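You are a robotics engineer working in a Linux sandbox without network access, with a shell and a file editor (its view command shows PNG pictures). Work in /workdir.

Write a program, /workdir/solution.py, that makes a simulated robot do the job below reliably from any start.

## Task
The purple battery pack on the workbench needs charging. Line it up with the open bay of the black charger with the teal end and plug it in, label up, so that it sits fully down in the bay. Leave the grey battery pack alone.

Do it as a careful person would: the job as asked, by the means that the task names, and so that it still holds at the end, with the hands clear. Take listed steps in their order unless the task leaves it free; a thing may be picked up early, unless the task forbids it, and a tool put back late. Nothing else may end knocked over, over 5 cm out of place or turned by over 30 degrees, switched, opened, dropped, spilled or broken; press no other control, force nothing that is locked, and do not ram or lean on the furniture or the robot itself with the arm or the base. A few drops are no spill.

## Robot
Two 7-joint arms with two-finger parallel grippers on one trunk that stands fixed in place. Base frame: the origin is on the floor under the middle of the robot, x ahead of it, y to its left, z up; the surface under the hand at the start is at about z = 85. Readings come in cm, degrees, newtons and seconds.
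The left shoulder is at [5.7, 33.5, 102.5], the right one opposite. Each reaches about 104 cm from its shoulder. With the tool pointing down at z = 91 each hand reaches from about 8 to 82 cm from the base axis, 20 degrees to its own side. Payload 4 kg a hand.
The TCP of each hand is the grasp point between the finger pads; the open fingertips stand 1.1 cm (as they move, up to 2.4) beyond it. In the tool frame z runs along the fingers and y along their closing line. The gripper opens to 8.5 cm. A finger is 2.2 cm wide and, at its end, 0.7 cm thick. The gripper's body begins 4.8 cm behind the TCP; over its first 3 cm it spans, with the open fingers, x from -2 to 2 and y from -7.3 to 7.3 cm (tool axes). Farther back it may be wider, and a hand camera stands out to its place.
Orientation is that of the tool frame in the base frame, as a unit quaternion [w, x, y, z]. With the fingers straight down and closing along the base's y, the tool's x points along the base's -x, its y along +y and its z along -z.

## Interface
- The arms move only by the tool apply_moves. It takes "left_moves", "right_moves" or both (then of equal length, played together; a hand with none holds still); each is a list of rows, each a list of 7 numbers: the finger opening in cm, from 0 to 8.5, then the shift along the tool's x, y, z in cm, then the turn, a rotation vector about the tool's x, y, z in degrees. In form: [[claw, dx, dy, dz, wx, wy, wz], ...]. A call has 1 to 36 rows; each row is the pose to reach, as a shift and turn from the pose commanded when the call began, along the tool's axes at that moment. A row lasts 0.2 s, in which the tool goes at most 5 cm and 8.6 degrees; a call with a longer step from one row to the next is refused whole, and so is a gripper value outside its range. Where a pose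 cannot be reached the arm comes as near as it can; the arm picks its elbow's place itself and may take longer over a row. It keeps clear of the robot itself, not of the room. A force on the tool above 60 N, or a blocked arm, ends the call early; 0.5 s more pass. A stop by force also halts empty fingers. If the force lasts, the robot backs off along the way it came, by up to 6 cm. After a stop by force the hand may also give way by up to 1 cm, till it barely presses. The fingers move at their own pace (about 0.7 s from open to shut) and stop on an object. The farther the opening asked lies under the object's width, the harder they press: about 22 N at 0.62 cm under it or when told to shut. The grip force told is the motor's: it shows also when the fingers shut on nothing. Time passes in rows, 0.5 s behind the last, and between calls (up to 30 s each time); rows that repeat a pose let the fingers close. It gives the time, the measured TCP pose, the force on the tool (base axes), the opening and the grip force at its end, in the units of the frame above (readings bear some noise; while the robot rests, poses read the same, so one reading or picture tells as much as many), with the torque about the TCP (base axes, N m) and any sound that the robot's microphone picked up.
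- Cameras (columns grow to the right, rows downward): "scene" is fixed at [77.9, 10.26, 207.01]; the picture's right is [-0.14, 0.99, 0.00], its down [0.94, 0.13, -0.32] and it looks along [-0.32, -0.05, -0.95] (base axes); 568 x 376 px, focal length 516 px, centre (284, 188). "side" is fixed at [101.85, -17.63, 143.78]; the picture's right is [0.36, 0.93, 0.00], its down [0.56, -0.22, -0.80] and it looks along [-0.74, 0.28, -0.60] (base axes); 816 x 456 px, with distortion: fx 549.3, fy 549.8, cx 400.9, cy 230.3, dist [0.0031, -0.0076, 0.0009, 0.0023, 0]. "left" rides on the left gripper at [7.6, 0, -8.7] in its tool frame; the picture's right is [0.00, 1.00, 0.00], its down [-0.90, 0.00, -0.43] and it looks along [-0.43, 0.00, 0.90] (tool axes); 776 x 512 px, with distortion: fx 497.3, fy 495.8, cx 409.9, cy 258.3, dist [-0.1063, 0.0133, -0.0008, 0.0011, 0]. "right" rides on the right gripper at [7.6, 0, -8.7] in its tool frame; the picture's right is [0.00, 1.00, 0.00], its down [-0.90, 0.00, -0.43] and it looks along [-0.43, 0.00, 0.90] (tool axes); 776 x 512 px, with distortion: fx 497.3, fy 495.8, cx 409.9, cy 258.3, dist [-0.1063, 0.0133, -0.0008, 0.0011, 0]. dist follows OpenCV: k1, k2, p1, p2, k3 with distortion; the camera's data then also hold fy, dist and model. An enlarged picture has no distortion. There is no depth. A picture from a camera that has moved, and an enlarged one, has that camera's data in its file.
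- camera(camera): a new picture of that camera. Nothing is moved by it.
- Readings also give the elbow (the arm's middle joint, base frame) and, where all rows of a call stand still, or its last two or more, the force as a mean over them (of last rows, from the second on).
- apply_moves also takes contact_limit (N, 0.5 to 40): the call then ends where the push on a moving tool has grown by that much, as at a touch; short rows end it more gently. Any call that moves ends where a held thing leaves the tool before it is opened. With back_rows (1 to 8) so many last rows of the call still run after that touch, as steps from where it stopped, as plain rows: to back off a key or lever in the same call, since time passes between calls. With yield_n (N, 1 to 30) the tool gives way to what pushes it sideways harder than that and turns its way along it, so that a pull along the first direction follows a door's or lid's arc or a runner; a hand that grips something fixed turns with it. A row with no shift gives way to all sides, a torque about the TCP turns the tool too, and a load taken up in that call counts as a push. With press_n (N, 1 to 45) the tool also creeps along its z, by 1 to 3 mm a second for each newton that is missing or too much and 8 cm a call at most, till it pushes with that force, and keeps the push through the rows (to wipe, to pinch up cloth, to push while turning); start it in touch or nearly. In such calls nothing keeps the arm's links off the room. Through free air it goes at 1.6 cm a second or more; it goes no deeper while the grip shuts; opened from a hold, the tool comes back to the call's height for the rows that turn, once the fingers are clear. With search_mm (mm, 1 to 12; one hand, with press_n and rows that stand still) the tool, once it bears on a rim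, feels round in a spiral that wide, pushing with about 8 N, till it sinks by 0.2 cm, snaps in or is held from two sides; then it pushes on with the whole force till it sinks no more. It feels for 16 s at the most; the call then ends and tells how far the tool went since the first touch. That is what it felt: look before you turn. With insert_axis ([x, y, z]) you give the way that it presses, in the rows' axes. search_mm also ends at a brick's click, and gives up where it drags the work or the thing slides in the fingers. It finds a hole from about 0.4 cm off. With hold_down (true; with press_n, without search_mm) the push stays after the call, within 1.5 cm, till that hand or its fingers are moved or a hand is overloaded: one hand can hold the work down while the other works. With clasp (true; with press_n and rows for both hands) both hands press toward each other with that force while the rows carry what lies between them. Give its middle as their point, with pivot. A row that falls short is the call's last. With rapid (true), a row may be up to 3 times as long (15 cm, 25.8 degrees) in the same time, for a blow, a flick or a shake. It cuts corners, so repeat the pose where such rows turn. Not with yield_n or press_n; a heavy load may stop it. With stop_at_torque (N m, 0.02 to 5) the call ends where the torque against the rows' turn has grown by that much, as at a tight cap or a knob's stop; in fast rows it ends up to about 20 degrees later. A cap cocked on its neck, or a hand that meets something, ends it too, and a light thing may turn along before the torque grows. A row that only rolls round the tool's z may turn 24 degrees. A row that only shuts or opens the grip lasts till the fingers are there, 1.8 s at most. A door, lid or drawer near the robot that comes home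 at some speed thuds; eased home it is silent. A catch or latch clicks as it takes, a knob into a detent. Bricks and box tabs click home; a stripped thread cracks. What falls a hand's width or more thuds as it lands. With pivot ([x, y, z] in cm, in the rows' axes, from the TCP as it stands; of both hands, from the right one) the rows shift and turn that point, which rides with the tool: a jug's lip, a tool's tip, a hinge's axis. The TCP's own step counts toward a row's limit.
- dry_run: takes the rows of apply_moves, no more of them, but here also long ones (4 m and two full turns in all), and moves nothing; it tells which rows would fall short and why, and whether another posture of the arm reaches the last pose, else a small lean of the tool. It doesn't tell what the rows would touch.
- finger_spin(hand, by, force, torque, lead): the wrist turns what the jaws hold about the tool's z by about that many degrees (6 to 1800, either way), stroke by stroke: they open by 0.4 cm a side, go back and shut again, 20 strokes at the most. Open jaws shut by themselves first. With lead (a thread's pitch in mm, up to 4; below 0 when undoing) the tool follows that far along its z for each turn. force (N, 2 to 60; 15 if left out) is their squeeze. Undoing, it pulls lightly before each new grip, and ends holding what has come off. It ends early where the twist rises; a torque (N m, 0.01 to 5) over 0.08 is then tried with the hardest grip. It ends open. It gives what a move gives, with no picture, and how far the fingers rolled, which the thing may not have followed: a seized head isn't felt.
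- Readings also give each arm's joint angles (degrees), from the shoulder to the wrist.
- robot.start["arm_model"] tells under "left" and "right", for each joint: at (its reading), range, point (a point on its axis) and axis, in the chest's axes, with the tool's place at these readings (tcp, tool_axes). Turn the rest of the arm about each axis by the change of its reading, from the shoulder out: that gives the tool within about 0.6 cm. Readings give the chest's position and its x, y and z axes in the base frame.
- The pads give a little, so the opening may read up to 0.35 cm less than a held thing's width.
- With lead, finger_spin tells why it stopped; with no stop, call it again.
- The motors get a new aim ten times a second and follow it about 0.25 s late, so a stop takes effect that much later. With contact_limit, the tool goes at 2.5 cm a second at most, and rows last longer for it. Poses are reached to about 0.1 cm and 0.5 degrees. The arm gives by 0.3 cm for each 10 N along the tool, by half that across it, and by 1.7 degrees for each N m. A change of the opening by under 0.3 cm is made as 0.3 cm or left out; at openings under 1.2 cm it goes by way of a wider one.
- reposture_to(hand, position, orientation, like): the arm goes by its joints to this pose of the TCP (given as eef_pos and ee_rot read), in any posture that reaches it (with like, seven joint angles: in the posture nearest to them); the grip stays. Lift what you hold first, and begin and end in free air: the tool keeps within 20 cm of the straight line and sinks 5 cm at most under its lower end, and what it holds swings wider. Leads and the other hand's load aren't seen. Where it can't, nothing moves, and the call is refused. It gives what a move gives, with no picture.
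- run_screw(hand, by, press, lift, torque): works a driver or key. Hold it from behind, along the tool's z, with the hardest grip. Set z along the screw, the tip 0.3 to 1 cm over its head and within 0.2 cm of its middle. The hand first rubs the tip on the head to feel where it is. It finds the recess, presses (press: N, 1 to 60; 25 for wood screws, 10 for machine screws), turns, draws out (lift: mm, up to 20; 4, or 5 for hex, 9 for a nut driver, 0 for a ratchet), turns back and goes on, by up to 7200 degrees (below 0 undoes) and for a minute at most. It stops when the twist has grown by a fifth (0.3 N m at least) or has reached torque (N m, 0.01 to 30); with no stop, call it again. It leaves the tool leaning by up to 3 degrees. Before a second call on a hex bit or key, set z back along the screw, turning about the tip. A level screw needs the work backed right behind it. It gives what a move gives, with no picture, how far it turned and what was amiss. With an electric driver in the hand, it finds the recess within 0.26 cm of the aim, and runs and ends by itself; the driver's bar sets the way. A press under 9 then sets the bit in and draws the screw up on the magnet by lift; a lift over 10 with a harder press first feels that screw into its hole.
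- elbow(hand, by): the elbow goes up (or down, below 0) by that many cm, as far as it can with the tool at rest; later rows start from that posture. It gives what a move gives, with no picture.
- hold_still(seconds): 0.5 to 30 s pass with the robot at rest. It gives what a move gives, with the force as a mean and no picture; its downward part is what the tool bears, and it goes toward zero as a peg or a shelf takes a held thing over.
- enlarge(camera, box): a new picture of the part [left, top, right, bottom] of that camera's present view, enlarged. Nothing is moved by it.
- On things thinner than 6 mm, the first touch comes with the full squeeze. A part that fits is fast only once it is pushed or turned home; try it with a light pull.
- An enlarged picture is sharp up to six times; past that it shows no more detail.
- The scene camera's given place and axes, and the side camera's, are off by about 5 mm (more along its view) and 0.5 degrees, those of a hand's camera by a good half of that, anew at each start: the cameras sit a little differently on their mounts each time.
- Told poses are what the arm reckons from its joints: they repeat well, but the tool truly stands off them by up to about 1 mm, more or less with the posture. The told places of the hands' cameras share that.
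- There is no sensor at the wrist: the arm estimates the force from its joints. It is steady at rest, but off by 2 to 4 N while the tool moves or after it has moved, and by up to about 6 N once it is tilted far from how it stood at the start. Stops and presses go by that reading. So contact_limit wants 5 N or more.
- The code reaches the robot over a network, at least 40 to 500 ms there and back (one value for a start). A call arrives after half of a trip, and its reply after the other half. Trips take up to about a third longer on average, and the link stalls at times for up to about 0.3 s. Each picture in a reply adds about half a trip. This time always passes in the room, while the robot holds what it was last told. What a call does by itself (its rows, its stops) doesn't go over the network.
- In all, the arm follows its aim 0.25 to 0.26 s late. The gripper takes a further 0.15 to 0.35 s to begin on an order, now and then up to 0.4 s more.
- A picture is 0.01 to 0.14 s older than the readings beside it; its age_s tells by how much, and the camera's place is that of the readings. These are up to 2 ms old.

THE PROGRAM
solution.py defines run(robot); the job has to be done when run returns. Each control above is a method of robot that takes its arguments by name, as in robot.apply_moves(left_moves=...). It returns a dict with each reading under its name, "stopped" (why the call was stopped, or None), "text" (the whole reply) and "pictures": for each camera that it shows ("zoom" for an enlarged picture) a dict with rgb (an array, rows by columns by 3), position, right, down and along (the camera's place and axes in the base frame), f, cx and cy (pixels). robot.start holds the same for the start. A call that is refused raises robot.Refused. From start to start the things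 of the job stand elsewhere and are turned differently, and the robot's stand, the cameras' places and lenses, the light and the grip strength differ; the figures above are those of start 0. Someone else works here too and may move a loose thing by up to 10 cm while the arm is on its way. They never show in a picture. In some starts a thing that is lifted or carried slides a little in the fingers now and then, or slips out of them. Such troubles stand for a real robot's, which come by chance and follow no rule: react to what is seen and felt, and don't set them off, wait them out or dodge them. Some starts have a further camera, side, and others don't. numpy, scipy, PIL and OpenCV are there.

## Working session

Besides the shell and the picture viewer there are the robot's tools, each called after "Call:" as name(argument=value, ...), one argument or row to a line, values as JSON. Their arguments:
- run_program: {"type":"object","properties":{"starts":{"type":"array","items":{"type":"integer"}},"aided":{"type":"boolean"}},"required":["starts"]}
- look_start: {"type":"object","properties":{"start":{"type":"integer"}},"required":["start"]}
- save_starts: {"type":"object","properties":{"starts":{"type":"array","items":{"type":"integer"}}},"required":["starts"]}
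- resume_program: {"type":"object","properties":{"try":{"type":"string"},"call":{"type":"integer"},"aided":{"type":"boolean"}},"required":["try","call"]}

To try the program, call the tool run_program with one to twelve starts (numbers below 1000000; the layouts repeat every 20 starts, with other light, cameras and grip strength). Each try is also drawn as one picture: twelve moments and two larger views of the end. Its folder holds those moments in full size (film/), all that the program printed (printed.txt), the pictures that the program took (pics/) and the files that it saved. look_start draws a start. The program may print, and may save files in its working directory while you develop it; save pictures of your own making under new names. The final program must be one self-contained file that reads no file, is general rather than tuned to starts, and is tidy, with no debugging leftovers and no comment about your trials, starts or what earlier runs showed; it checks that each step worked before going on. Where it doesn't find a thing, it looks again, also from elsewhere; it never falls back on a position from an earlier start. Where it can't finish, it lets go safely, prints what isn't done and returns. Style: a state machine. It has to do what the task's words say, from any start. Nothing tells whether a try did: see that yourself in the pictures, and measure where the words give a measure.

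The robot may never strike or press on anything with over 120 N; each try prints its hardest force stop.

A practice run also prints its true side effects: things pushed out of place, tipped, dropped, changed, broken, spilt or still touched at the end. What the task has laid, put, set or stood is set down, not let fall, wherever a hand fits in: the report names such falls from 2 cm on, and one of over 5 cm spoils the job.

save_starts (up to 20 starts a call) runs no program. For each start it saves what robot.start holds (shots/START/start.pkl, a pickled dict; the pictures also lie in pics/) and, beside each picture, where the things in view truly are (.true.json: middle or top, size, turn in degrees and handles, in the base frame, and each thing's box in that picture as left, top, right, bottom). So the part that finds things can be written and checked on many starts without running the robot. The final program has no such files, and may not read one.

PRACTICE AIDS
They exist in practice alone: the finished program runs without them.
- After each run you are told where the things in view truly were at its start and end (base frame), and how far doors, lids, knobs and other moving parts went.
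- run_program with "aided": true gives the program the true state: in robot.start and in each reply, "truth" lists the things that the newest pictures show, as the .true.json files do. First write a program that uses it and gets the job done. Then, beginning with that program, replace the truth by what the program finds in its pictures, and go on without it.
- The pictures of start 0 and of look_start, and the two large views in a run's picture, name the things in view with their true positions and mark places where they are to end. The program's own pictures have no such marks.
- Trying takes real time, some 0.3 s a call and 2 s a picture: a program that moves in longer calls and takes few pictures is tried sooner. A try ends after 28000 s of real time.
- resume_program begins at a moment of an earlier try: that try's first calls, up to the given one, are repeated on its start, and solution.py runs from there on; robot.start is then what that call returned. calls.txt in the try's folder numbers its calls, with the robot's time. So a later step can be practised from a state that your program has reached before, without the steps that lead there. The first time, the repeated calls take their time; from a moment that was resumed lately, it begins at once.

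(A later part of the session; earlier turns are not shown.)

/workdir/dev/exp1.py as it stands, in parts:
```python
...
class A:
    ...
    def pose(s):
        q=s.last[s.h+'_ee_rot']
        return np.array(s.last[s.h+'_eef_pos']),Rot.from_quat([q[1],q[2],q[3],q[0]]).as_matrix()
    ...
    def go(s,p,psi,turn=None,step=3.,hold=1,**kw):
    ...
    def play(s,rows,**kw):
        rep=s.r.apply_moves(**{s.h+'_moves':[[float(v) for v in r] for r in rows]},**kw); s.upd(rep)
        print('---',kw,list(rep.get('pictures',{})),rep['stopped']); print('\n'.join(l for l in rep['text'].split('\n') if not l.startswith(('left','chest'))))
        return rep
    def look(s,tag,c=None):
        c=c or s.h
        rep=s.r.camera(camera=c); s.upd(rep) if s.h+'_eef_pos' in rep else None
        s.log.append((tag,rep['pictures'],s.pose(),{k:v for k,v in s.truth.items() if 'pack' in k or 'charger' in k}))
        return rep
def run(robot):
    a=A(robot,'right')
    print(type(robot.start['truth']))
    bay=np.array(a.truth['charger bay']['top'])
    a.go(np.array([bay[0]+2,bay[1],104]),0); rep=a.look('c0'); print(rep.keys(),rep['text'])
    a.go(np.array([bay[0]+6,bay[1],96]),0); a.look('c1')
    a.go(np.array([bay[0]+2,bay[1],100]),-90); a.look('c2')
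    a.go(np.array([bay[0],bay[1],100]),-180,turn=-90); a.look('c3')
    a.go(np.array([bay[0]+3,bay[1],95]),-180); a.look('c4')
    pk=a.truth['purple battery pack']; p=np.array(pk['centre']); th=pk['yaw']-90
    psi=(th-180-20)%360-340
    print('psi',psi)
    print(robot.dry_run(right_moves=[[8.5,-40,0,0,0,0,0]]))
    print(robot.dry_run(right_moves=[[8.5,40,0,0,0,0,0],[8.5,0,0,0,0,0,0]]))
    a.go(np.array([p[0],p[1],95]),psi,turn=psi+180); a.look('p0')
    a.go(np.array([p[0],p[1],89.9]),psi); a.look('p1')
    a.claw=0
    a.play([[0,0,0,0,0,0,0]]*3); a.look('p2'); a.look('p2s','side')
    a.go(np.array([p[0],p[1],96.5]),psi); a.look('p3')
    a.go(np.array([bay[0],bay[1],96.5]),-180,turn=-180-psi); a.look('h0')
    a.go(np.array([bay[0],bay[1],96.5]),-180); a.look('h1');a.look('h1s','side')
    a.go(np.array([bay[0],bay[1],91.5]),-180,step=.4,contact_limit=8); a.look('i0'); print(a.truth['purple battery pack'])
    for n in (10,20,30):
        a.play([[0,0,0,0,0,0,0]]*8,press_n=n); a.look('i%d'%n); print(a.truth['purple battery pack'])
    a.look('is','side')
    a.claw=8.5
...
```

View /tmp/a.png

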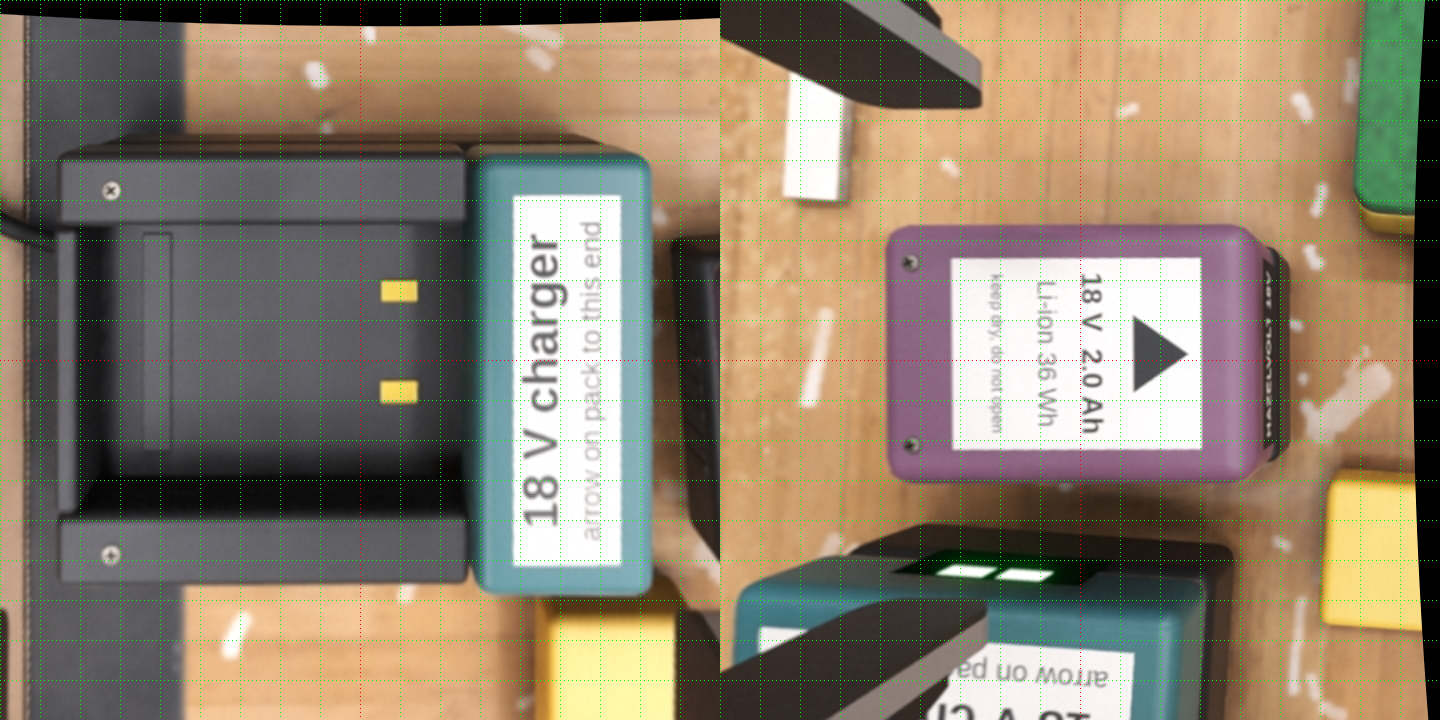

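```bash
cd /workdir; cat > dev/vision.py <<'E'
import cv2
import numpy as np
from scipy.ndimage import map_coordinates
from scipy.optimize import least_squares
from scipy.spatial.transform import Rotation

PACK_LABEL = np.array([6.22, 4.77])
CHARGER_LABEL = np.array([2.70, 9.22])


class Pose:
    """A rigid frame: rotation matrix R (its axes as columns) and origin p."""

    def __init__(self, R, p):
        self.R, self.p = np.asarray(R, float), np.asarray(p, float)

    def __mul__(self, other):
        return Pose(self.R @ other.R, self.at(other.p))

    def inverse(self):
        return Pose(self.R.T, -self.R.T @ self.p)

    def at(self, local):
        return np.asarray(local, float) @ self.R.T + self.p

    def shifted(self, by):
        return Pose(self.R, self.p + by)

    @property
    def yaw(self):
        return np.degrees(np.arctan2(self.R[1, 0], self.R[0, 0]))

    @property
    def tilt(self):
        return np.degrees(np.arccos(np.clip(self.R[2, 2], -1, 1)))


def turn(axis, degrees):
    return Rotation.from_euler(axis, degrees, degrees=True).as_matrix()


class View:
    """A picture with the geometry of its camera."""

    def __init__(self, picture):
        self.rgb = np.asarray(picture["rgb"], np.float32)
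        axes = np.array([picture["right"], picture["down"], picture["along"]], float).T
        self.pose = Pose(Rotation.from_matrix(axes).as_matrix(), picture["position"])
        self.f = picture["f"]
        self.K = np.array([[self.f, 0, picture["cx"] - 0.5],
                           [0, picture.get("fy", self.f), picture["cy"] - 0.5], [0, 0, 1]], float)
        self.dist = np.array(picture.get("dist", np.zeros(5)), float)
        r, g, b = np.log(cv2.GaussianBlur(self.rgb, (0, 0), 0.9) + 10).transpose(2, 0, 1)
        self.masks = {
            "purple": ((r + b) / 2 - g > 0.075) & (b - g > 0.01) & (r - g > 0.02) & (r - b < 0.4),
            "teal": (g - r > 0.13) & (b - g > -0.14) & (b - g < 0.22)}

    def rays(self, pixels):
        flat = cv2.undistortPoints(np.asarray(pixels, float).reshape(-1, 1, 2), self.K, self.dist)[:, 0]
        return np.c_[flat, np.ones(len(flat))] @ self.pose.R.T

    def on_level(self, pixels, z):
        rays = self.rays(pixels)
        return self.pose.p + rays * ((z - self.pose.p[2]) / np.minimum(rays[:, 2:], -1e-3))

    def pixels(self, points):
        local = self.pose.inverse().at(np.reshape(points, (-1, 3)))
        pixels = cv2.projectPoints(local, np.zeros(3), np.zeros(3), self.K, self.dist)[0][:, 0]
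        pixels[np.hypot(local[:, 0], local[:, 1]) > 1.3 * local[:, 2]] = -1e3
        return pixels

    def inside(self, pixels, margin=2):
        height, width = self.rgb.shape[:2]
        return np.all((pixels >= margin) & (pixels < [width - margin, height - margin]), axis=-1)

    def sample(self, image, pixels):
        return map_coordinates(image, [pixels[..., 1], pixels[..., 0]], order=1, mode="nearest")

    def brightness(self, frame, xs, ys):
        """Mean brightness of a patch of a frame's xy plane; None if it is out of the picture."""
        x, y = np.meshgrid(np.linspace(*xs, 12), np.linspace(*ys, 12))
        pixels = self.pixels(frame.at(np.c_[x.ravel(), y.ravel(), np.zeros(x.size)]))
        pixels = pixels[self.inside(pixels)]
        return self.sample(self.rgb[..., 1], pixels).mean() if len(pixels) > 70 else None

    def label_outlines(self, colour):
        """Sub-pixel border points of each white patch that is framed by that colour."""
        mask = self.masks[colour].astype(np.uint8)
        key = np.ascontiguousarray(self.rgb[..., 1 if colour == "purple" else 0])
        smooth = cv2.GaussianBlur(key, (0, 0), 0.7)
        slope = [cv2.Sobel(cv2.GaussianBlur(key, (0, 0), 1.5), cv2.CV_32F, *d) for d in ((1, 0), (0, 1))]
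        near = cv2.dilate(mask, np.ones((3, 3), np.uint8)).astype(np.float32)
        count, parts, stats, _ = cv2.connectedComponentsWithStats(cv2.dilate(mask, np.ones((7, 7), np.uint8)))
        for i in range(1, count):
            if stats[i, cv2.CC_STAT_AREA] < 200:
                continue
            part = (parts == i) & (mask > 0)
            hull = np.zeros_like(mask)
            cv2.fillConvexPoly(hull, cv2.convexHull(cv2.findNonZero(part.astype(np.uint8))), 1)
            rest = smooth[(hull > 0) & ~part]
            if len(rest) < 40:
                continue
            dark, light = np.median(smooth[part]), np.percentile(rest, 90)
            if light < 1.2 * dark + 10:
                continue
            white = ((smooth > 0.5 * (dark + light)) & (hull > 0)).astype(np.uint8)
            for contour in cv2.findContours(white, cv2.RETR_EXTERNAL, cv2.CHAIN_APPROX_NONE)[0]:
                size = np.sqrt(cv2.contourArea(contour))
                if size < 8:
                    continue
                points = contour[::max(1, len(contour) // 250), 0].astype(float)
                points = points[self.inside(points, 5)]
                inward = np.stack([self.sample(s, points) for s in slope], axis=1)
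                inward /= np.linalg.norm(inward, axis=1, keepdims=True) + 1e-9
                reach = np.clip(size / 20, 2.2, 4.0)
                framed = self.sample(near, points - reach * inward) > 0.5
                if framed.sum() < max(20, 0.5 * len(points)):
                    continue
                points, inward = points[framed], inward[framed]
                steps = np.linspace(-reach, reach, 21)
                rise = np.diff(self.sample(key, points[:, None] + steps[:, None] * inward[:, None]), axis=1)
                weight = np.maximum(rise - 0.3 * rise.max(axis=1, keepdims=True), 0) + 1e-9
                offset = weight @ (steps[1:] + steps[:-1]) / 2 / weight.sum(axis=1)
                yield points + offset[:, None] * inward

    def fit_label(self, outline, size, guess, spread):
        """Fits a rectangle to border points. spread: how far it may stray from the guess
        (degrees about and cm along the guess's axes). Gives its pose and the number of edges
        seen, or None if the points are no such rectangle."""
        rays, half = self.rays(outline), size / 2

        def pose_of(v):
            return guess * Pose(Rotation.from_rotvec(v[:3], degrees=True).as_matrix(), v[3:])

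        def flat(v):
            frame = pose_of(v)
            eye, local = frame.inverse().at(self.pose.p), rays @ frame.R
            depth = -eye[2] / np.minimum(local[:, 2], -1e-3)
            return eye[:2] + depth[:, None] * local[:, :2], self.f / np.maximum(depth, 1)

        def misses(v):
            xy, scale = flat(v)
            return (np.abs(xy) - half).max(axis=1) * scale

        def residuals(v, softness):
            miss = misses(v)
            return np.r_[miss / np.sqrt(1 + np.abs(miss) / softness) * np.sqrt(40 / len(miss)), v / spread]

        v = np.zeros(6)
        for softness in (30, 0.7):
            v = least_squares(residuals, v, args=(softness,), method="lm", max_nfev=250).x
        (xy, scale), on_edge = flat(v), np.abs(misses(v)) < 1.3
        if on_edge.mean() < 0.8:
            return None
        edges = 0
        for axis in (0, 1):
            for side in (-1, 1):
                along = xy[on_edge & (np.abs(side * xy[:, axis] - half[axis]) * scale < 1.3), 1 - axis]
                edges += len(along) > 3 and np.ptp(along) > 0.7 * half[1 - axis]
        return pose_of(v), edges


def arrow_score(view, label):
    """How much darker the pack's label is where its arrow should be than at the other end."""
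    arrow, blank = view.brightness(label, (1.6, 2.1), (-.3, .3)), view.brightness(label, (-2.8, -1.3), (-1.6, 1.6))
    return -1 if arrow is None or blank is None else 1 - arrow / blank


def bay_score(view, label):
    """How well the charger's bold print and black body lie on the label's -x side."""
    bold, fine = (view.brightness(label, xs, (-3.3, 3.3)) for xs in ((-.9, -.2), (.2, .9)))
    rails = [view.brightness(label, (-7, -3.5), ys) for ys in ((-5, -4.2), (4.2, 5))]
    rails = [r for r in rails if r is not None]
    if bold is None or fine is None or (rails and min(rails) > 0.65 * fine):
        return -1
    return 1 - bold / fine + (0.1 * (1 - min(rails) / fine) if rails else 0)


KINDS = {"pack": ("purple", PACK_LABEL, arrow_score, 0.2),
         "charger": ("teal", CHARGER_LABEL, bay_score, 0.03)}


def find_label(view, kind, z, spread):
    """The pose of a label that is seen whole, looked for round the height z; or None."""
    colour, size, score, least = KINDS[kind]
    best = None
    for outline in view.label_outlines(colour):
        centre, sides, angle = cv2.minAreaRect(view.on_level(outline, z)[:, :2].astype(np.float32))
        scale = np.sqrt(size.prod() / max(sides[0] * sides[1], 1e-6))
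        if not 0.5 < scale < 2:
            continue
        origin = np.r_[centre, z]
        if spread[5] > 1:
            origin = view.pose.p + (origin - view.pose.p) * scale
        for yaw in (angle, angle + 90):
            fit = view.fit_label(outline, size, Pose(turn("z", yaw), origin), spread)
            if fit is None or fit[1] < 4:
                continue
            for label in (fit[0], fit[0] * Pose(turn("z", 180), np.zeros(3))):
                value = score(view, label)
                if value > least:
                    least, best = value, label
    return best


def track_label(view, kind, guess, spread):
    """The pose of a label near a guess, from three of its edges or more; or None."""
    colour, size = KINDS[kind][:2]
    for outline in view.label_outlines(colour):
        fit = view.fit_label(outline, size, guess, spread)
        if fit is not None and fit[1] >= 3 and np.linalg.norm(fit[0].p - guess.p) < 4:
            return fit[0]
    return None
E
cat > /tmp/t.py <<'E'
import sys,pickle,json,time,glob; sys.path.insert(0,'dev')
from vision import *
np.set_printoptions(precision=2,suppress=True)
LV=np.array([.5,.5,90,10,10,.5])
for i in range(20):
    s=pickle.load(open(f'shots/{i}/start.pkl','rb'))
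    th={t['name']:t for t in json.load(open(f'shots/{i}/pics/000_scene.true.json'))['things']}
    for n in ('scene','side','left','right'):
        t0=time.time();v=View(s['pictures'][n]); out=[]
        for k,nm in (('pack','purple battery pack'),('charger','battery charger')):
            P=find_label(v,k,90.45,LV); t=th[nm]
            out.append('      --      ' if P is None else f"{P.p-t['centre']} {(P.yaw-t['yaw']+90+180)%360-180:.1f} s={KINDS[k][2](v,P):.2f}")
        if n in('scene','side') or any('--' not in o for o in out): print(i,n,*out,round(time.time()-t0,2))
E
python3 /tmp/t.py
```

```text
0 scene [-0.2   0.51  2.61] -0.2 s=0.61 [5.03 0.92 2.69] -0.0 s=0.20 0.15
0 side [0.   0.22 2.09] -0.6 s=0.63 [5.4  0.64 2.47] -0.7 s=0.24 0.14
0 left [ 0.4  -1.19  2.13] 0.3 s=0.48       --       0.65
0 right       --       [5.92 0.05 2.55] 0.3 s=0.24 0.11
1 scene [-0.62 -0.61  2.41] -0.6 s=0.67 [ 4.71 -0.19  2.57] 0.0 s=0.32 0.09
1 side [ 0.9  -1.    2.49] -0.6 s=0.63 [ 6.2  -0.55  2.68] -0.1 s=0.22 0.12
1 left       --       [ 5.27 -0.69  2.18] 0.1 s=0.21 0.34
1 right       --       [5.39 0.42 2.54] 0.3 s=0.25 0.12
2 scene [ 1.22 -0.6   2.53] -0.2 s=0.69 [ 6.06 -0.73  2.61] 0.4 s=0.27 0.08
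2 side [ 0.3  -0.11  2.45] -0.2 s=0.61       --       0.14
2 left       --       [ 5.64 -0.33  2.46] -0.3 s=0.22 0.41
3 scene [-0.47 -0.35  2.49] 0.1 s=0.72 [ 4.56 -0.14  2.6 ] 0.4 s=0.24 0.31
3 side [0.39 0.48 2.48] 0.2 s=0.74 [5.38 0.61 2.72] 0.4 s=0.24 0.33
3 left       --       [ 5.52 -0.52  2.15] 0.0 s=0.21 0.74
3 right       --       [5.55 0.02 1.78] -0.1 s=0.28 0.07
4 scene [-0.46  0.58  2.33] 0.6 s=0.65 [4.61 0.95 2.57] 0.0 s=0.23 0.3
4 side [ 0.43 -0.32  2.5 ] -0.1 s=0.69 [5.44 0.02 2.67] -0.3 s=0.25 0.26
4 left       --       [5.53 0.09 2.31] 0.3 s=0.23 0.29
5 scene [0.1  0.1  2.54] 0.3 s=0.60 [5.5  0.31 2.67] 0.6 s=0.24 0.11
5 side [ 0.17 -0.73  2.66] 0.1 s=0.55 [ 5.65 -0.35  2.72] -0.3 s=0.20 0.22
5 left [ 0.19 -0.51  1.87] -0.6 s=0.56       --       0.52
5 right       --       [ 5.83 -0.12  2.06] 0.3 s=0.23 0.14
6 scene [-0.56  0.98  2.67] -0.7 s=0.73 [4.98 0.82 2.79] -0.2 s=0.22 0.16
6 side [-0.54  0.09  2.32] -0.6 s=0.75 [5.24 0.12 2.57] 0.0 s=0.26 0.13
6 left       --       [ 5.72 -0.81  2.39] 0.2 s=0.27 0.29
6 right [-0.16  0.94  2.14] -0.2 s=0.74 [5.33 0.64 2.37] 0.1 s=0.21 0.12
7 scene [0.11 0.06 2.4 ] 0.5 s=0.70 [5.83 0.12 2.63] 0.2 s=0.21 0.09
7 side [-0.48  0.    2.45] 0.3 s=0.66 [5.14 0.19 2.66] 0.2 s=0.25 0.22
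7 left       --       [ 5.42 -0.35  2.04] 0.2 s=0.20 0.76
7 right [0.21 0.07 1.7 ] 0.3 s=0.68 [5.48 0.18 2.01] 0.0 s=0.14 0.2
8 scene [ 0.62 -0.22  2.59] -0.7 s=0.68 [ 5.36 -0.23  2.74] -0.1 s=0.23 0.13
8 side [-0.25  0.19  2.52] -0.5 s=0.69 [4.62 0.14 2.79] 0.2 s=0.23 0.2
8 left       --       [ 5.24 -0.12  2.56] 0.1 s=0.22 0.47
8 right       --       [5.99 0.08 1.79] 0.1 s=0.27 0.14
9 scene [-0.82 -0.36  2.48] 0.2 s=0.71 [ 4.81 -0.35  2.6 ] -0.2 s=0.29 0.08
9 side [-0.4   0.04  2.24] 0.0 s=0.74 [ 5.13 -0.    2.44] -0.4 s=0.17 0.21
9 right       --       [5.71 0.44 2.48] 0.2 s=0.25 0.12
10 scene [ 0.48 -1.11  2.39] 0.1 s=0.70 [ 5.49 -0.88  2.52] 0.5 s=0.26 0.13
10 side [-0.13 -0.08  2.69] -0.4 s=0.67 [4.76 0.27 2.72] 0.1 s=0.23 0.54
10 left       --       [5.71 0.1  2.11] 0.3 s=0.24 0.34
10 right       --       [5.39 0.41 1.97] 0.2 s=0.29 0.09
11 scene [-0.35 -0.43  2.38] -0.3 s=0.68 [ 5.09 -0.83  2.55] 0.0 s=0.21 0.25
11 side [0.4  0.78 2.08] 0.1 s=0.75 [5.69 0.29 2.29] -0.2 s=0.29 0.18
11 left [ 0.45 -0.11  2.11] 0.2 s=0.60       --       0.52
11 right       --       [5.63 0.31 3.05] 0.3 s=0.13 0.08
12 scene [-0.36 -0.98  2.49] 0.3 s=0.74 [ 5.17 -0.75  2.62] 0.2 s=0.30 0.29
12 side [-0.38 -0.02  2.68] -0.2 s=0.68 [5.12 0.3  2.73] -0.3 s=0.24 0.26
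12 right       --       [5.65 0.67 2.38] 0.3 s=0.28 0.09
13 scene [-0.39  0.31  2.36] -0.1 s=0.70 [ 4.83 -0.07  2.53] -0.1 s=0.20 0.13
13 side [-0.12  0.45  2.44] -0.0 s=0.75 [5.11 0.03 2.6 ] -0.1 s=0.29 0.52
13 left       --       [ 5.53 -0.74  2.22] 0.2 s=0.24 0.34
13 right [0.62 0.79 2.08] -0.3 s=0.72       --       0.22
14 scene [-0.34  1.    2.52] 0.3 s=0.75 [4.61 0.71 2.69] -0.9 s=0.32 0.21
14 side [-0.   -0.17  2.38] 0.5 s=0.75 [ 5.24 -0.69  2.63] 0.4 s=0.26 0.15
14 left       --       [ 5.34 -0.4   2.52] 0.5 s=0.22 0.25
15 scene [ 0.28 -0.11  2.48] -0.0 s=0.68 [5.41 0.24 2.61] 0.4 s=0.23 0.09
15 side [0.32 0.14 2.33] -0.3 s=0.68 [5.71 0.6  2.56] 0.3 s=0.23 0.15
15 left       --       [6.01 0.13 2.  ] -0.2 s=0.22 0.52
16 scene [-0.25  0.39  2.61] 0.1 s=0.66 [4.72 0.13 2.81] 0.2 s=0.25 0.12
16 side [0.48 0.1  2.42] 0.1 s=0.65 [5.33 0.12 2.56] -0.1 s=0.23 0.16
16 left [ 1.35 -0.49  1.69] -0.1 s=0.58 [ 6.15 -0.68  1.99] -0.0 s=0.21 0.58
16 right [1.21 0.6  2.07] 0.0 s=0.69       --       0.19
17 scene [ 0.77 -0.16  2.48] -0.3 s=0.70 [ 5.61 -0.41  2.68] -0.1 s=0.24 0.11
17 side [-0.15  0.    1.99] -0.2 s=0.66 [ 4.94 -0.12  2.4 ] -0.2 s=0.24 0.19
17 right       --       [5.32 0.39 3.17] -0.2 s=0.22 0.11
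18 scene [-0.31  1.99  2.37] 0.5 s=0.68 [5.26 1.96 2.56] 0.8 s=0.28 0.13
18 side [-1.49 -0.09  2.49] -0.1 s=0.71 [ 4.16 -0.08  2.66] 0.4 s=0.26 0.44
18 left       --       [ 5.25 -0.26  2.48] 0.1 s=0.23 0.6
18 right [ 0.22 -0.24  1.7 ] -0.3 s=0.68 [ 5.66 -0.18  1.93] 0.1 s=0.26 0.17
19 scene [ 0.36 -0.19  2.47] -0.1 s=0.67 [ 5.21 -0.54  2.63] 0.4 s=0.21 0.33
19 side [0.03 0.06 2.14] -0.8 s=0.63 [ 4.95 -0.11  2.5 ] 0.1 s=0.26 0.16
19 left       --       [ 5.69 -0.32  2.32] -0.1 s=0.23 0.32
19 right       --       [4.95 0.48 2.62] 0.1 s=0.17 0.08
```

```bash
cd /workdir; cat > dev/exp2.py <<'E'
exec(open('dev/exp1.py').read().split('def run')[0]) if False else None
E
python3 - <<'E'
src=open('/workdir/dev/exp1.py').read().split('def run')[0]
src=src.replace("print('---',kw,list(rep.get('pictures',{})),rep['stopped']); print('\\n'.join(l for l in rep['text'].split('\\n') if not l.startswith(('left','chest'))))","print(rep['stopped'],rep[s.h+'_eef_pos'],rep.get('sound'))")
src+='''
def run(robot):
    l=A(robot,'left'); l.go(l.pose()[0]*[1,1,0]+[0,0,120],0); l.go(np.array([38,38,120.]),10)
    a=A(robot,'right')
    bay=np.array(a.truth['charger bay']['top'])
    pk=a.truth['purple battery pack']; p=np.array(pk['centre']); 
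    a.go(np.array([bay[0]+3,bay[1],110]),0); a.look('c')
    a.go(np.array([bay[0]+7,bay[1],101]),0); a.look('c')
    a.go(np.array([bay[0]+8,bay[1],95]),0); a.look('c')
    a.go(np.array([p[0]-1,p[1],95]),0); a.look('c')
    a.go(np.array([bay[0]+9,bay[1],104]),-90); a.look('c')
    a.go(np.array([bay[0]+7,bay[1],96]),-90); a.look('c')
    a.go(np.array([p[0]-1,p[1],95]),-180,turn=-90); a.look('c')
    a.go(np.array([bay[0]+10,bay[1],106]),-180); a.look('c')
    a.go(np.array([bay[0]+5,bay[1],95]),-180); a.look('c')
    a.go(np.array([bay[0]+8,bay[1],100]),-270,turn=-90); a.look('c')
    pickle.dump(a.log,open('log.pkl','wb'))
'''
open('/workdir/dev/exp2.py','w').write(src)
E
cp dev/exp2.py solution.py
```

```text
(no output)
```

Call:
run_program(
  starts=[0,3,8,10,18,15],
  aided=true,
)

```text
start 0: the program ran to its end; ended at 33 s after 22 calls; force stops 0; side effects: none; picture: runs/003_start0/film.png
truly, at the start (base frame, cm): purple battery pack middle [63.6, -0.2, 87.7], turned 4.0 degrees; charger bay top [48.0, 2.0, 88.0], turned 90.0 degrees; disc sander plug middle [35.2, 37.0, 97.0], turned 90.0 degrees; disc sander middle [63.5, 31.7, 97.6], turned 90.0 degrees; sanding disc middle [65.9, 31.0, 99.5], turned to -0.0 degrees (shut 0.0, open 360.0); oil jug middle [51.0, -18.0, 90.5], turned -180.0 degrees; battery charger plug middle [35.2, 11.0, 97.0], turned 90.0 degrees; disc sander cord middle [40.0, 34.8, 87.2]; new deal batten middle [40.0, -27.0, 86.7], turned 90.0 degrees; beeswax block middle [58.0, -10.0, 86.1], turned 90.0 degrees; battery charger cord middle [38.2, 8.3, 87.4]; battery charger middle [50.0, 2.0, 87.7], turned 90.0 degrees; hand brush middle [65.5, -24.9, 88.9], turned 90.0 degrees; oil pot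 middle [54.0, -33.0, 87.5], turned 90.0 degrees; scouring sponge middle [73.0, -10.0, 86.6]; stirring stick middle [76.0, 11.5, 85.2], turned 90.0 degrees
truly, at the end (base frame, cm): purple battery pack middle [63.6, -0.2, 87.7], turned 4.0 degrees; charger bay top [48.0, 2.0, 88.0], turned 90.0 degrees; battery charger middle [50.0, 2.0, 87.7], turned 90.0 degrees; beeswax block middle [58.0, -10.0, 86.1], turned 90.0 degrees; battery charger plug middle [35.2, 11.0, 97.0], turned 90.0 degrees; oil jug middle [51.0, -18.0, 90.5], turned -180.0 degrees; battery charger cord middle [38.2, 8.3, 87.4]; disc sander plug middle [35.2, 37.0, 97.0], turned 90.0 degrees; scouring sponge middle [73.0, -10.0, 86.6]; stirring stick middle [76.0, 11.5, 85.2], turned 90.0 degrees; hand brush middle [65.5, -24.9, 88.9], turned 90.0 degrees; grey battery pack middle [83.0, 5.0, 87.7], turned 90.0 degrees; disc sander middle [63.5, 31.7, 97.6], turned 90.0 degrees; sanding disc middle [65.9, 31.0, 99.5], turned to -0.0 degrees (shut 0.0, open 360.0); disc sander cord middle [40.0, 34.8, 87.2]; paint brush middle [74.0, -26.0, 85.8], turned 90.0 degrees
truly, parts that move: sanding disc turns from 0 (shut) to 360 (open) degrees: -0 at the start, -0 to -0 on the way, -0 at the end
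None [47.47, 26.42, 120.05] None
None [37.99, 37.92, 119.98] None
None [50.98, 2.0, 109.92] None
None [54.98, 1.95, 101.01] None
None [56.02, 1.97, 95.07] None
None [62.68, -0.17, 95.02] None
None [56.91, 2.0, 104.01] None
None [54.99, 1.98, 96.05] None
None [62.64, -0.22, 94.9] None
None [57.97, 2.14, 105.99] None
None [52.93, 1.92, 95.07] None
None [56.06, 2.06, 99.94] None

start 3: the program ran to its end; ended at 28 s after 22 calls; force stops 0; side effects: none; picture: runs/003_start3/film.png
truly, at the start (base frame, cm): purple battery pack middle [63.0, 1.4, 87.7], turned 37.0 degrees; charger bay top [43.0, 2.0, 88.0], turned 90.0 degrees; oil jug middle [46.0, -18.0, 90.5], turned -180.0 degrees; battery charger plug middle [30.2, 11.0, 97.0], turned 90.0 degrees; disc sander plug middle [30.2, 37.0, 97.0], turned 90.0 degrees; sanding disc middle [60.9, 31.0, 99.5], turned to -0.0 degrees (shut 0.0, open 360.0); disc sander middle [58.5, 31.7, 97.6], turned 90.0 degrees; hand brush middle [60.5, -24.9, 88.9], turned 90.0 degrees; new deal batten middle [35.0, -27.0, 86.7], turned 90.0 degrees; beeswax block middle [53.0, -10.0, 86.1], turned 90.0 degrees; oil pot middle [49.0, -33.0, 87.5], turned 90.0 degrees; battery charger middle [45.0, 2.0, 87.7], turned 90.0 degrees; battery charger cord middle [33.2, 8.3, 87.4]; disc sander cord middle [35.0, 34.8, 87.2]; scouring sponge middle [68.0, -10.0, 86.6]; paint brush middle [69.0, -26.0, 85.8], turned 90.0 degrees
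truly, at the end (base frame, cm): purple battery pack middle [63.0, 1.4, 87.7], turned 37.0 degrees; charger bay top [43.0, 2.0, 88.0], turned 90.0 degrees; battery charger middle [45.0, 2.0, 87.7], turned 90.0 degrees; beeswax block middle [53.0, -10.0, 86.1], turned 90.0 degrees; battery charger plug middle [30.2, 11.0, 97.0], turned 90.0 degrees; battery charger cord middle [33.2, 8.3, 87.4]; oil jug middle [46.0, -18.0, 90.5], turned -180.0 degrees; disc sander plug middle [30.2, 37.0, 97.0], turned 90.0 degrees; scouring sponge middle [68.0, -10.0, 86.6]; stirring stick middle [71.0, 11.5, 85.2], turned 90.0 degrees; hand brush middle [60.5, -24.9, 88.9], turned 90.0 degrees; grey battery pack middle [78.0, 5.0, 87.7], turned 90.0 degrees; disc sander middle [58.5, 31.7, 97.6], turned 90.0 degrees; sanding disc middle [60.9, 31.0, 99.5], turned to -0.0 degrees (shut 0.0, open 360.0); disc sander cord middle [35.0, 34.8, 87.2]; new deal batten middle [35.0, -27.0, 86.7], turned 90.0 degrees
truly, parts that move: sanding disc turns from 0 (shut) to 360 (open) degrees: -0 at the start, -0 to -0 on the way, -0 at the end
None [40.77, 21.2, 120.02] None
None [38.06, 37.98, 120.0] None
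None [45.98, 2.03, 109.98] None
None [50.0, 2.01, 100.96] None
None [50.95, 1.98, 95.06] None
None [61.98, 1.44, 94.98] None
None [52.06, 1.99, 103.99] None
None [49.98, 1.97, 96.01] None
None [62.06, 1.44, 94.95] None
None [52.93, 1.95, 106.05] None
None [48.02, 1.97, 94.96] None
None [50.98, 2.03, 100.03] None

start 8: the program ran to its end; ended at 26 s after 22 calls; force stops 0; side effects: none; picture: runs/003_start8/film.png
truly, at the start (base frame, cm): purple battery pack middle [62.6, -2.9, 87.7], turned 94.0 degrees; charger bay top [43.0, -3.0, 88.0], turned 90.0 degrees; battery charger plug middle [30.2, 6.0, 97.0], turned 90.0 degrees; disc sander middle [58.5, 26.6, 97.6], turned 90.0 degrees; oil jug middle [46.0, -23.0, 90.5], turned -180.0 degrees; sanding disc middle [61.0, 26.0, 99.5], turned to -0.0 degrees (shut 0.0, open 360.0); disc sander plug middle [30.2, 32.0, 97.0], turned 90.0 degrees; beeswax block middle [53.0, -15.0, 86.1], turned 90.0 degrees; disc sander cord middle [35.1, 29.8, 87.2]; battery charger middle [45.0, -3.0, 87.7], turned 90.0 degrees; battery charger cord middle [33.2, 3.2, 87.4]; hand brush middle [60.5, -30.0, 88.9], turned 90.0 degrees; new deal batten middle [35.0, -32.0, 86.7], turned 90.0 degrees; oil pot middle [49.0, -38.0, 87.5], turned 90.0 degrees; scouring sponge middle [68.0, -15.0, 86.6]; paint brush middle [69.0, -31.0, 85.8], turned 90.0 degrees
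truly, at the end (base frame, cm): purple battery pack middle [62.6, -2.9, 87.7], turned 94.0 degrees; charger bay top [43.0, -3.0, 88.0], turned 90.0 degrees; battery charger middle [45.0, -3.0, 87.7], turned 90.0 degrees; beeswax block middle [53.0, -15.0, 86.1], turned 90.0 degrees; battery charger plug middle [30.2, 6.0, 97.0], turned 90.0 degrees; battery charger cord middle [33.2, 3.2, 87.4]; oil jug middle [46.0, -23.0, 90.5], turned -180.0 degrees; disc sander plug middle [30.2, 32.0, 97.0], turned 90.0 degrees; scouring sponge middle [68.0, -15.0, 86.6]; stirring stick middle [71.0, 6.5, 85.2], turned 90.0 degrees; hand brush middle [60.5, -30.0, 88.9], turned 90.0 degrees; grey battery pack middle [78.0, 0.0, 87.7], turned 90.0 degrees; disc sander middle [58.5, 26.6, 97.6], turned 90.0 degrees; sanding disc middle [61.0, 26.0, 99.5], turned to -0.0 degrees (shut 0.0, open 360.0); disc sander cord middle [35.1, 29.8, 87.2]; paint brush middle [69.0, -31.0, 85.8], turned 90.0 degrees
truly, parts that move: sanding disc turns from 0 (shut) to 360 (open) degrees: -0 at the start, -0 to -0 on the way, -0 at the end
None [42.77, 17.1, 120.0] None
None [37.97, 37.95, 120.05] None
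None [45.96, -2.95, 110.02] None
None [50.04, -3.1, 100.93] None
None [51.01, -2.9, 95.04] None
None [61.59, -2.94, 94.96] None
None [52.02, -3.03, 104.08] None
None [49.99, -3.0, 96.03] None
None [61.6, -2.92, 94.87] None
None [52.91, -3.0, 106.1] None
None [48.0, -3.07, 94.9] None
None [51.1, -2.88, 100.05] None

start 10: the program ran to its end; ended at 28 s after 22 calls; force stops 0; side effects: none; picture: runs/003_start10/film.png
truly, at the start (base frame, cm): purple battery pack middle [60.9, -3.9, 87.7], turned 38.0 degrees; charger bay top [43.1, -3.0, 88.0], turned 90.0 degrees; battery charger plug middle [30.2, 6.0, 97.0], turned 90.0 degrees; oil jug middle [46.0, -23.0, 90.5], turned -180.0 degrees; disc sander plug middle [30.2, 32.0, 97.0], turned 90.0 degrees; new deal batten middle [35.0, -32.0, 86.7], turned 90.0 degrees; battery charger cord middle [33.2, 3.3, 87.4]; beeswax block middle [53.0, -15.0, 86.1], turned 90.0 degrees; hand brush middle [60.5, -29.9, 88.9], turned 90.0 degrees; disc sander middle [58.5, 26.7, 97.6], turned 90.0 degrees; battery charger middle [45.0, -3.0, 87.7], turned 90.0 degrees; oil pot middle [49.0, -38.0, 87.5], turned 90.0 degrees; sanding disc middle [60.9, 26.0, 99.5], turned to -0.0 degrees (shut 0.0, open 360.0); disc sander cord middle [35.0, 29.8, 87.2]; scouring sponge middle [68.0, -15.0, 86.6]; paint brush middle [69.0, -31.0, 85.8], turned 90.0 degrees
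truly, at the end (base frame, cm): purple battery pack middle [59.2, 3.6, 87.7], turned 38.0 degrees; charger bay top [43.1, -3.0, 88.0], turned 90.0 degrees; battery charger middle [45.0, -3.0, 87.7], turned 90.0 degrees; beeswax block middle [53.0, -15.0, 86.1], turned 90.0 degrees; battery charger plug middle [30.2, 6.0, 97.0], turned 90.0 degrees; battery charger cord middle [33.2, 3.3, 87.4]; oil jug middle [46.0, -23.0, 90.5], turned -180.0 degrees; scouring sponge middle [68.0, -15.0, 86.6]; disc sander plug middle [30.2, 32.0, 97.0], turned 90.0 degrees; stirring stick middle [71.0, 6.5, 85.2], turned 90.0 degrees; hand brush middle [60.5, -29.9, 88.9], turned 90.0 degrees; grey battery pack middle [78.0, 0.0, 87.7], turned 90.0 degrees; disc sander middle [58.5, 26.7, 97.6], turned 90.0 degrees; sanding disc middle [60.9, 26.0, 99.5], turned to -0.0 degrees (shut 0.0, open 360.0); disc sander cord middle [35.0, 29.8, 87.2]; new deal batten middle [35.0, -32.0, 86.7], turned 90.0 degrees
truly, parts that move: sanding disc turns from 0 (shut) to 360 (open) degrees: -0 at the start, -0 to -0 on the way, -0 at the end; moisture meter key slides from 0 (shut) to 2 (open) mm: -0 at the start, -0 to -0 on the way, -0 at the end
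None [35.81, 11.51, 120.0] None
None [38.02, 37.98, 119.98] None
None [46.07, -2.94, 110.08] None
None [50.07, -3.14, 100.9] None
None [51.17, -2.92, 95.02] None
None [59.86, -3.86, 95.0] None
None [52.11, -3.02, 104.05] None
None [50.09, -3.03, 95.94] None
None [59.89, -3.88, 95.04] None
None [53.07, -2.99, 105.93] None
None [48.09, -3.07, 95.1] None
None [51.03, -2.96, 99.94] None

start 18: the program ran to its end; ended at 27 s after 22 calls; force stops 0; side effects: none; picture: runs/003_start18/film.png
truly, at the start (base frame, cm): purple battery pack middle [62.3, -2.9, 87.7], turned -77.0 degrees; charger bay top [43.0, -3.0, 88.0], turned 90.0 degrees; battery charger plug middle [30.2, 6.0, 97.0], turned 90.0 degrees; disc sander middle [58.5, 26.6, 97.6], turned 90.0 degrees; sanding disc middle [61.0, 26.0, 99.5], turned to -0.0 degrees (shut 0.0, open 360.0); battery charger cord middle [33.2, 3.2, 87.4]; battery charger middle [45.0, -3.0, 87.7], turned 90.0 degrees; disc sander plug middle [30.2, 32.0, 97.0], turned 90.0 degrees; disc sander cord middle [35.1, 29.8, 87.2]; oil jug middle [46.0, -23.0, 90.5], turned -180.0 degrees; new deal batten middle [35.0, -32.0, 86.7], turned 90.0 degrees; beeswax block middle [53.0, -15.0, 86.1], turned 90.0 degrees; stirring stick middle [71.0, 6.5, 85.2], turned 90.0 degrees; hand brush middle [60.5, -30.0, 88.9], turned 90.0 degrees; oil pot middle [49.0, -38.0, 87.5], turned 90.0 degrees; grey battery pack middle [78.0, 0.0, 87.7], turned 90.0 degrees
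truly, at the end (base frame, cm): purple battery pack middle [67.1, -5.5, 87.7], turned -80.0 degrees; charger bay top [43.0, -3.0, 88.0], turned 90.0 degrees; battery charger middle [45.0, -3.0, 87.7], turned 90.0 degrees; beeswax block middle [53.0, -15.0, 86.1], turned 90.0 degrees; battery charger plug middle [30.2, 6.0, 97.0], turned 90.0 degrees; oil jug middle [46.0, -23.0, 90.5], turned -180.0 degrees; battery charger cord middle [33.2, 3.2, 87.4]; disc sander plug middle [30.2, 32.0, 97.0], turned 90.0 degrees; scouring sponge middle [68.0, -15.0, 86.6]; stirring stick middle [71.0, 6.5, 85.2], turned 90.0 degrees; hand brush middle [60.5, -30.0, 88.9], turned 90.0 degrees; grey battery pack middle [78.0, 0.0, 87.7], turned 90.0 degrees; disc sander middle [58.5, 26.6, 97.6], turned 90.0 degrees; sanding disc middle [61.0, 26.0, 99.5], turned to -0.0 degrees (shut 0.0, open 360.0); disc sander cord middle [35.1, 29.8, 87.2]; paint brush middle [69.0, -31.0, 85.8], turned 90.0 degrees
truly, parts that move: sanding disc turns from 0 (shut) to 360 (open) degrees: -0 at the start, -0 to -0 on the way, -0 at the end; moisture meter key slides from 0 (shut) to 2 (open) mm: -0 at the start, -0 to -0 on the way, -0 at the end
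None [44.4, 11.84, 120.03] None
None [38.08, 37.92, 119.97] None
None [46.03, -2.98, 109.96] None
None [50.05, -3.01, 101.02] None
None [50.99, -3.01, 95.04] None
None [61.29, -2.97, 95.0] None
None [52.03, -2.99, 104.1] None
None [49.95, -3.02, 95.93] None
None [61.33, -2.89, 95.01] None
None [52.93, -3.08, 106.02] None
None [48.0, -2.92, 95.04] None
None [51.01, -2.99, 99.9] None

start 15: the program ran to its end; ended at 24 s after 22 calls; force stops 0; side effects: none; picture: runs/003_start15/film.png
truly, at the start (base frame, cm): purple battery pack middle [65.4, -8.0, 87.7], turned 9.0 degrees; charger bay top [48.1, -8.0, 88.0], turned 90.0 degrees; disc sander plug middle [35.2, 27.0, 97.0], turned 90.0 degrees; battery charger plug middle [35.2, 1.0, 97.0], turned 90.0 degrees; disc sander middle [63.5, 21.7, 97.6], turned 90.0 degrees; sanding disc middle [66.0, 21.0, 99.5], turned to -0.0 degrees (shut 0.0, open 360.0); oil jug middle [51.0, -28.0, 90.5], turned -180.0 degrees; disc sander cord middle [40.0, 24.8, 87.2]; new deal batten middle [40.0, -37.0, 86.7], turned 90.0 degrees; battery charger cord middle [38.2, -1.7, 87.4]; battery charger middle [50.0, -8.0, 87.7], turned 90.0 degrees; beeswax block middle [58.0, -20.0, 86.1], turned 90.0 degrees; oil pot middle [54.0, -43.0, 87.5], turned 90.0 degrees; hand brush middle [65.5, -34.9, 88.9], turned 90.0 degrees; stirring stick middle [76.0, 1.5, 85.2], turned 90.0 degrees
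truly, at the end (base frame, cm): purple battery pack middle [65.4, -8.0, 87.7], turned 9.0 degrees; charger bay top [48.1, -8.0, 88.0], turned 90.0 degrees; battery charger middle [50.0, -8.0, 87.7], turned 90.0 degrees; beeswax block middle [58.0, -20.0, 86.1], turned 90.0 degrees; battery charger plug middle [35.2, 1.0, 97.0], turned 90.0 degrees; oil jug middle [51.0, -28.0, 90.5], turned -180.0 degrees; battery charger cord middle [38.2, -1.7, 87.4]; scouring sponge middle [73.0, -20.0, 86.6]; disc sander plug middle [35.2, 27.0, 97.0], turned 90.0 degrees; stirring stick middle [76.0, 1.5, 85.2], turned 90.0 degrees; hand brush middle [65.5, -34.9, 88.9], turned 90.0 degrees; grey battery pack middle [83.0, -5.0, 87.7], turned 90.0 degrees; disc sander middle [63.5, 21.7, 97.6], turned 90.0 degrees; sanding disc middle [66.0, 21.0, 99.5], turned to -0.0 degrees (shut 0.0, open 360.0); disc sander cord middle [40.0, 24.8, 87.2]; paint brush middle [74.0, -36.0, 85.8], turned 90.0 degrees
truly, parts that move: sanding disc turns from 0 (shut) to 360 (open) degrees: -0 at the start, -0 to -0 on the way, -0 at the end
None [43.54, 14.55, 119.96] None
None [38.14, 38.01, 120.06] None
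None [51.17, -8.01, 109.96] None
None [54.96, -8.08, 100.99] None
None [56.16, -7.92, 95.06] None
None [59.63, -8.05, 95.04] None
None [58.93, -8.22, 97.69] None
None [55.16, -8.01, 96.0] None
None [59.74, -8.2, 95.38] None
None [59.74, -8.27, 96.06] None
None [53.14, -7.97, 94.95] None
None [56.08, -7.95, 100.01] None
```

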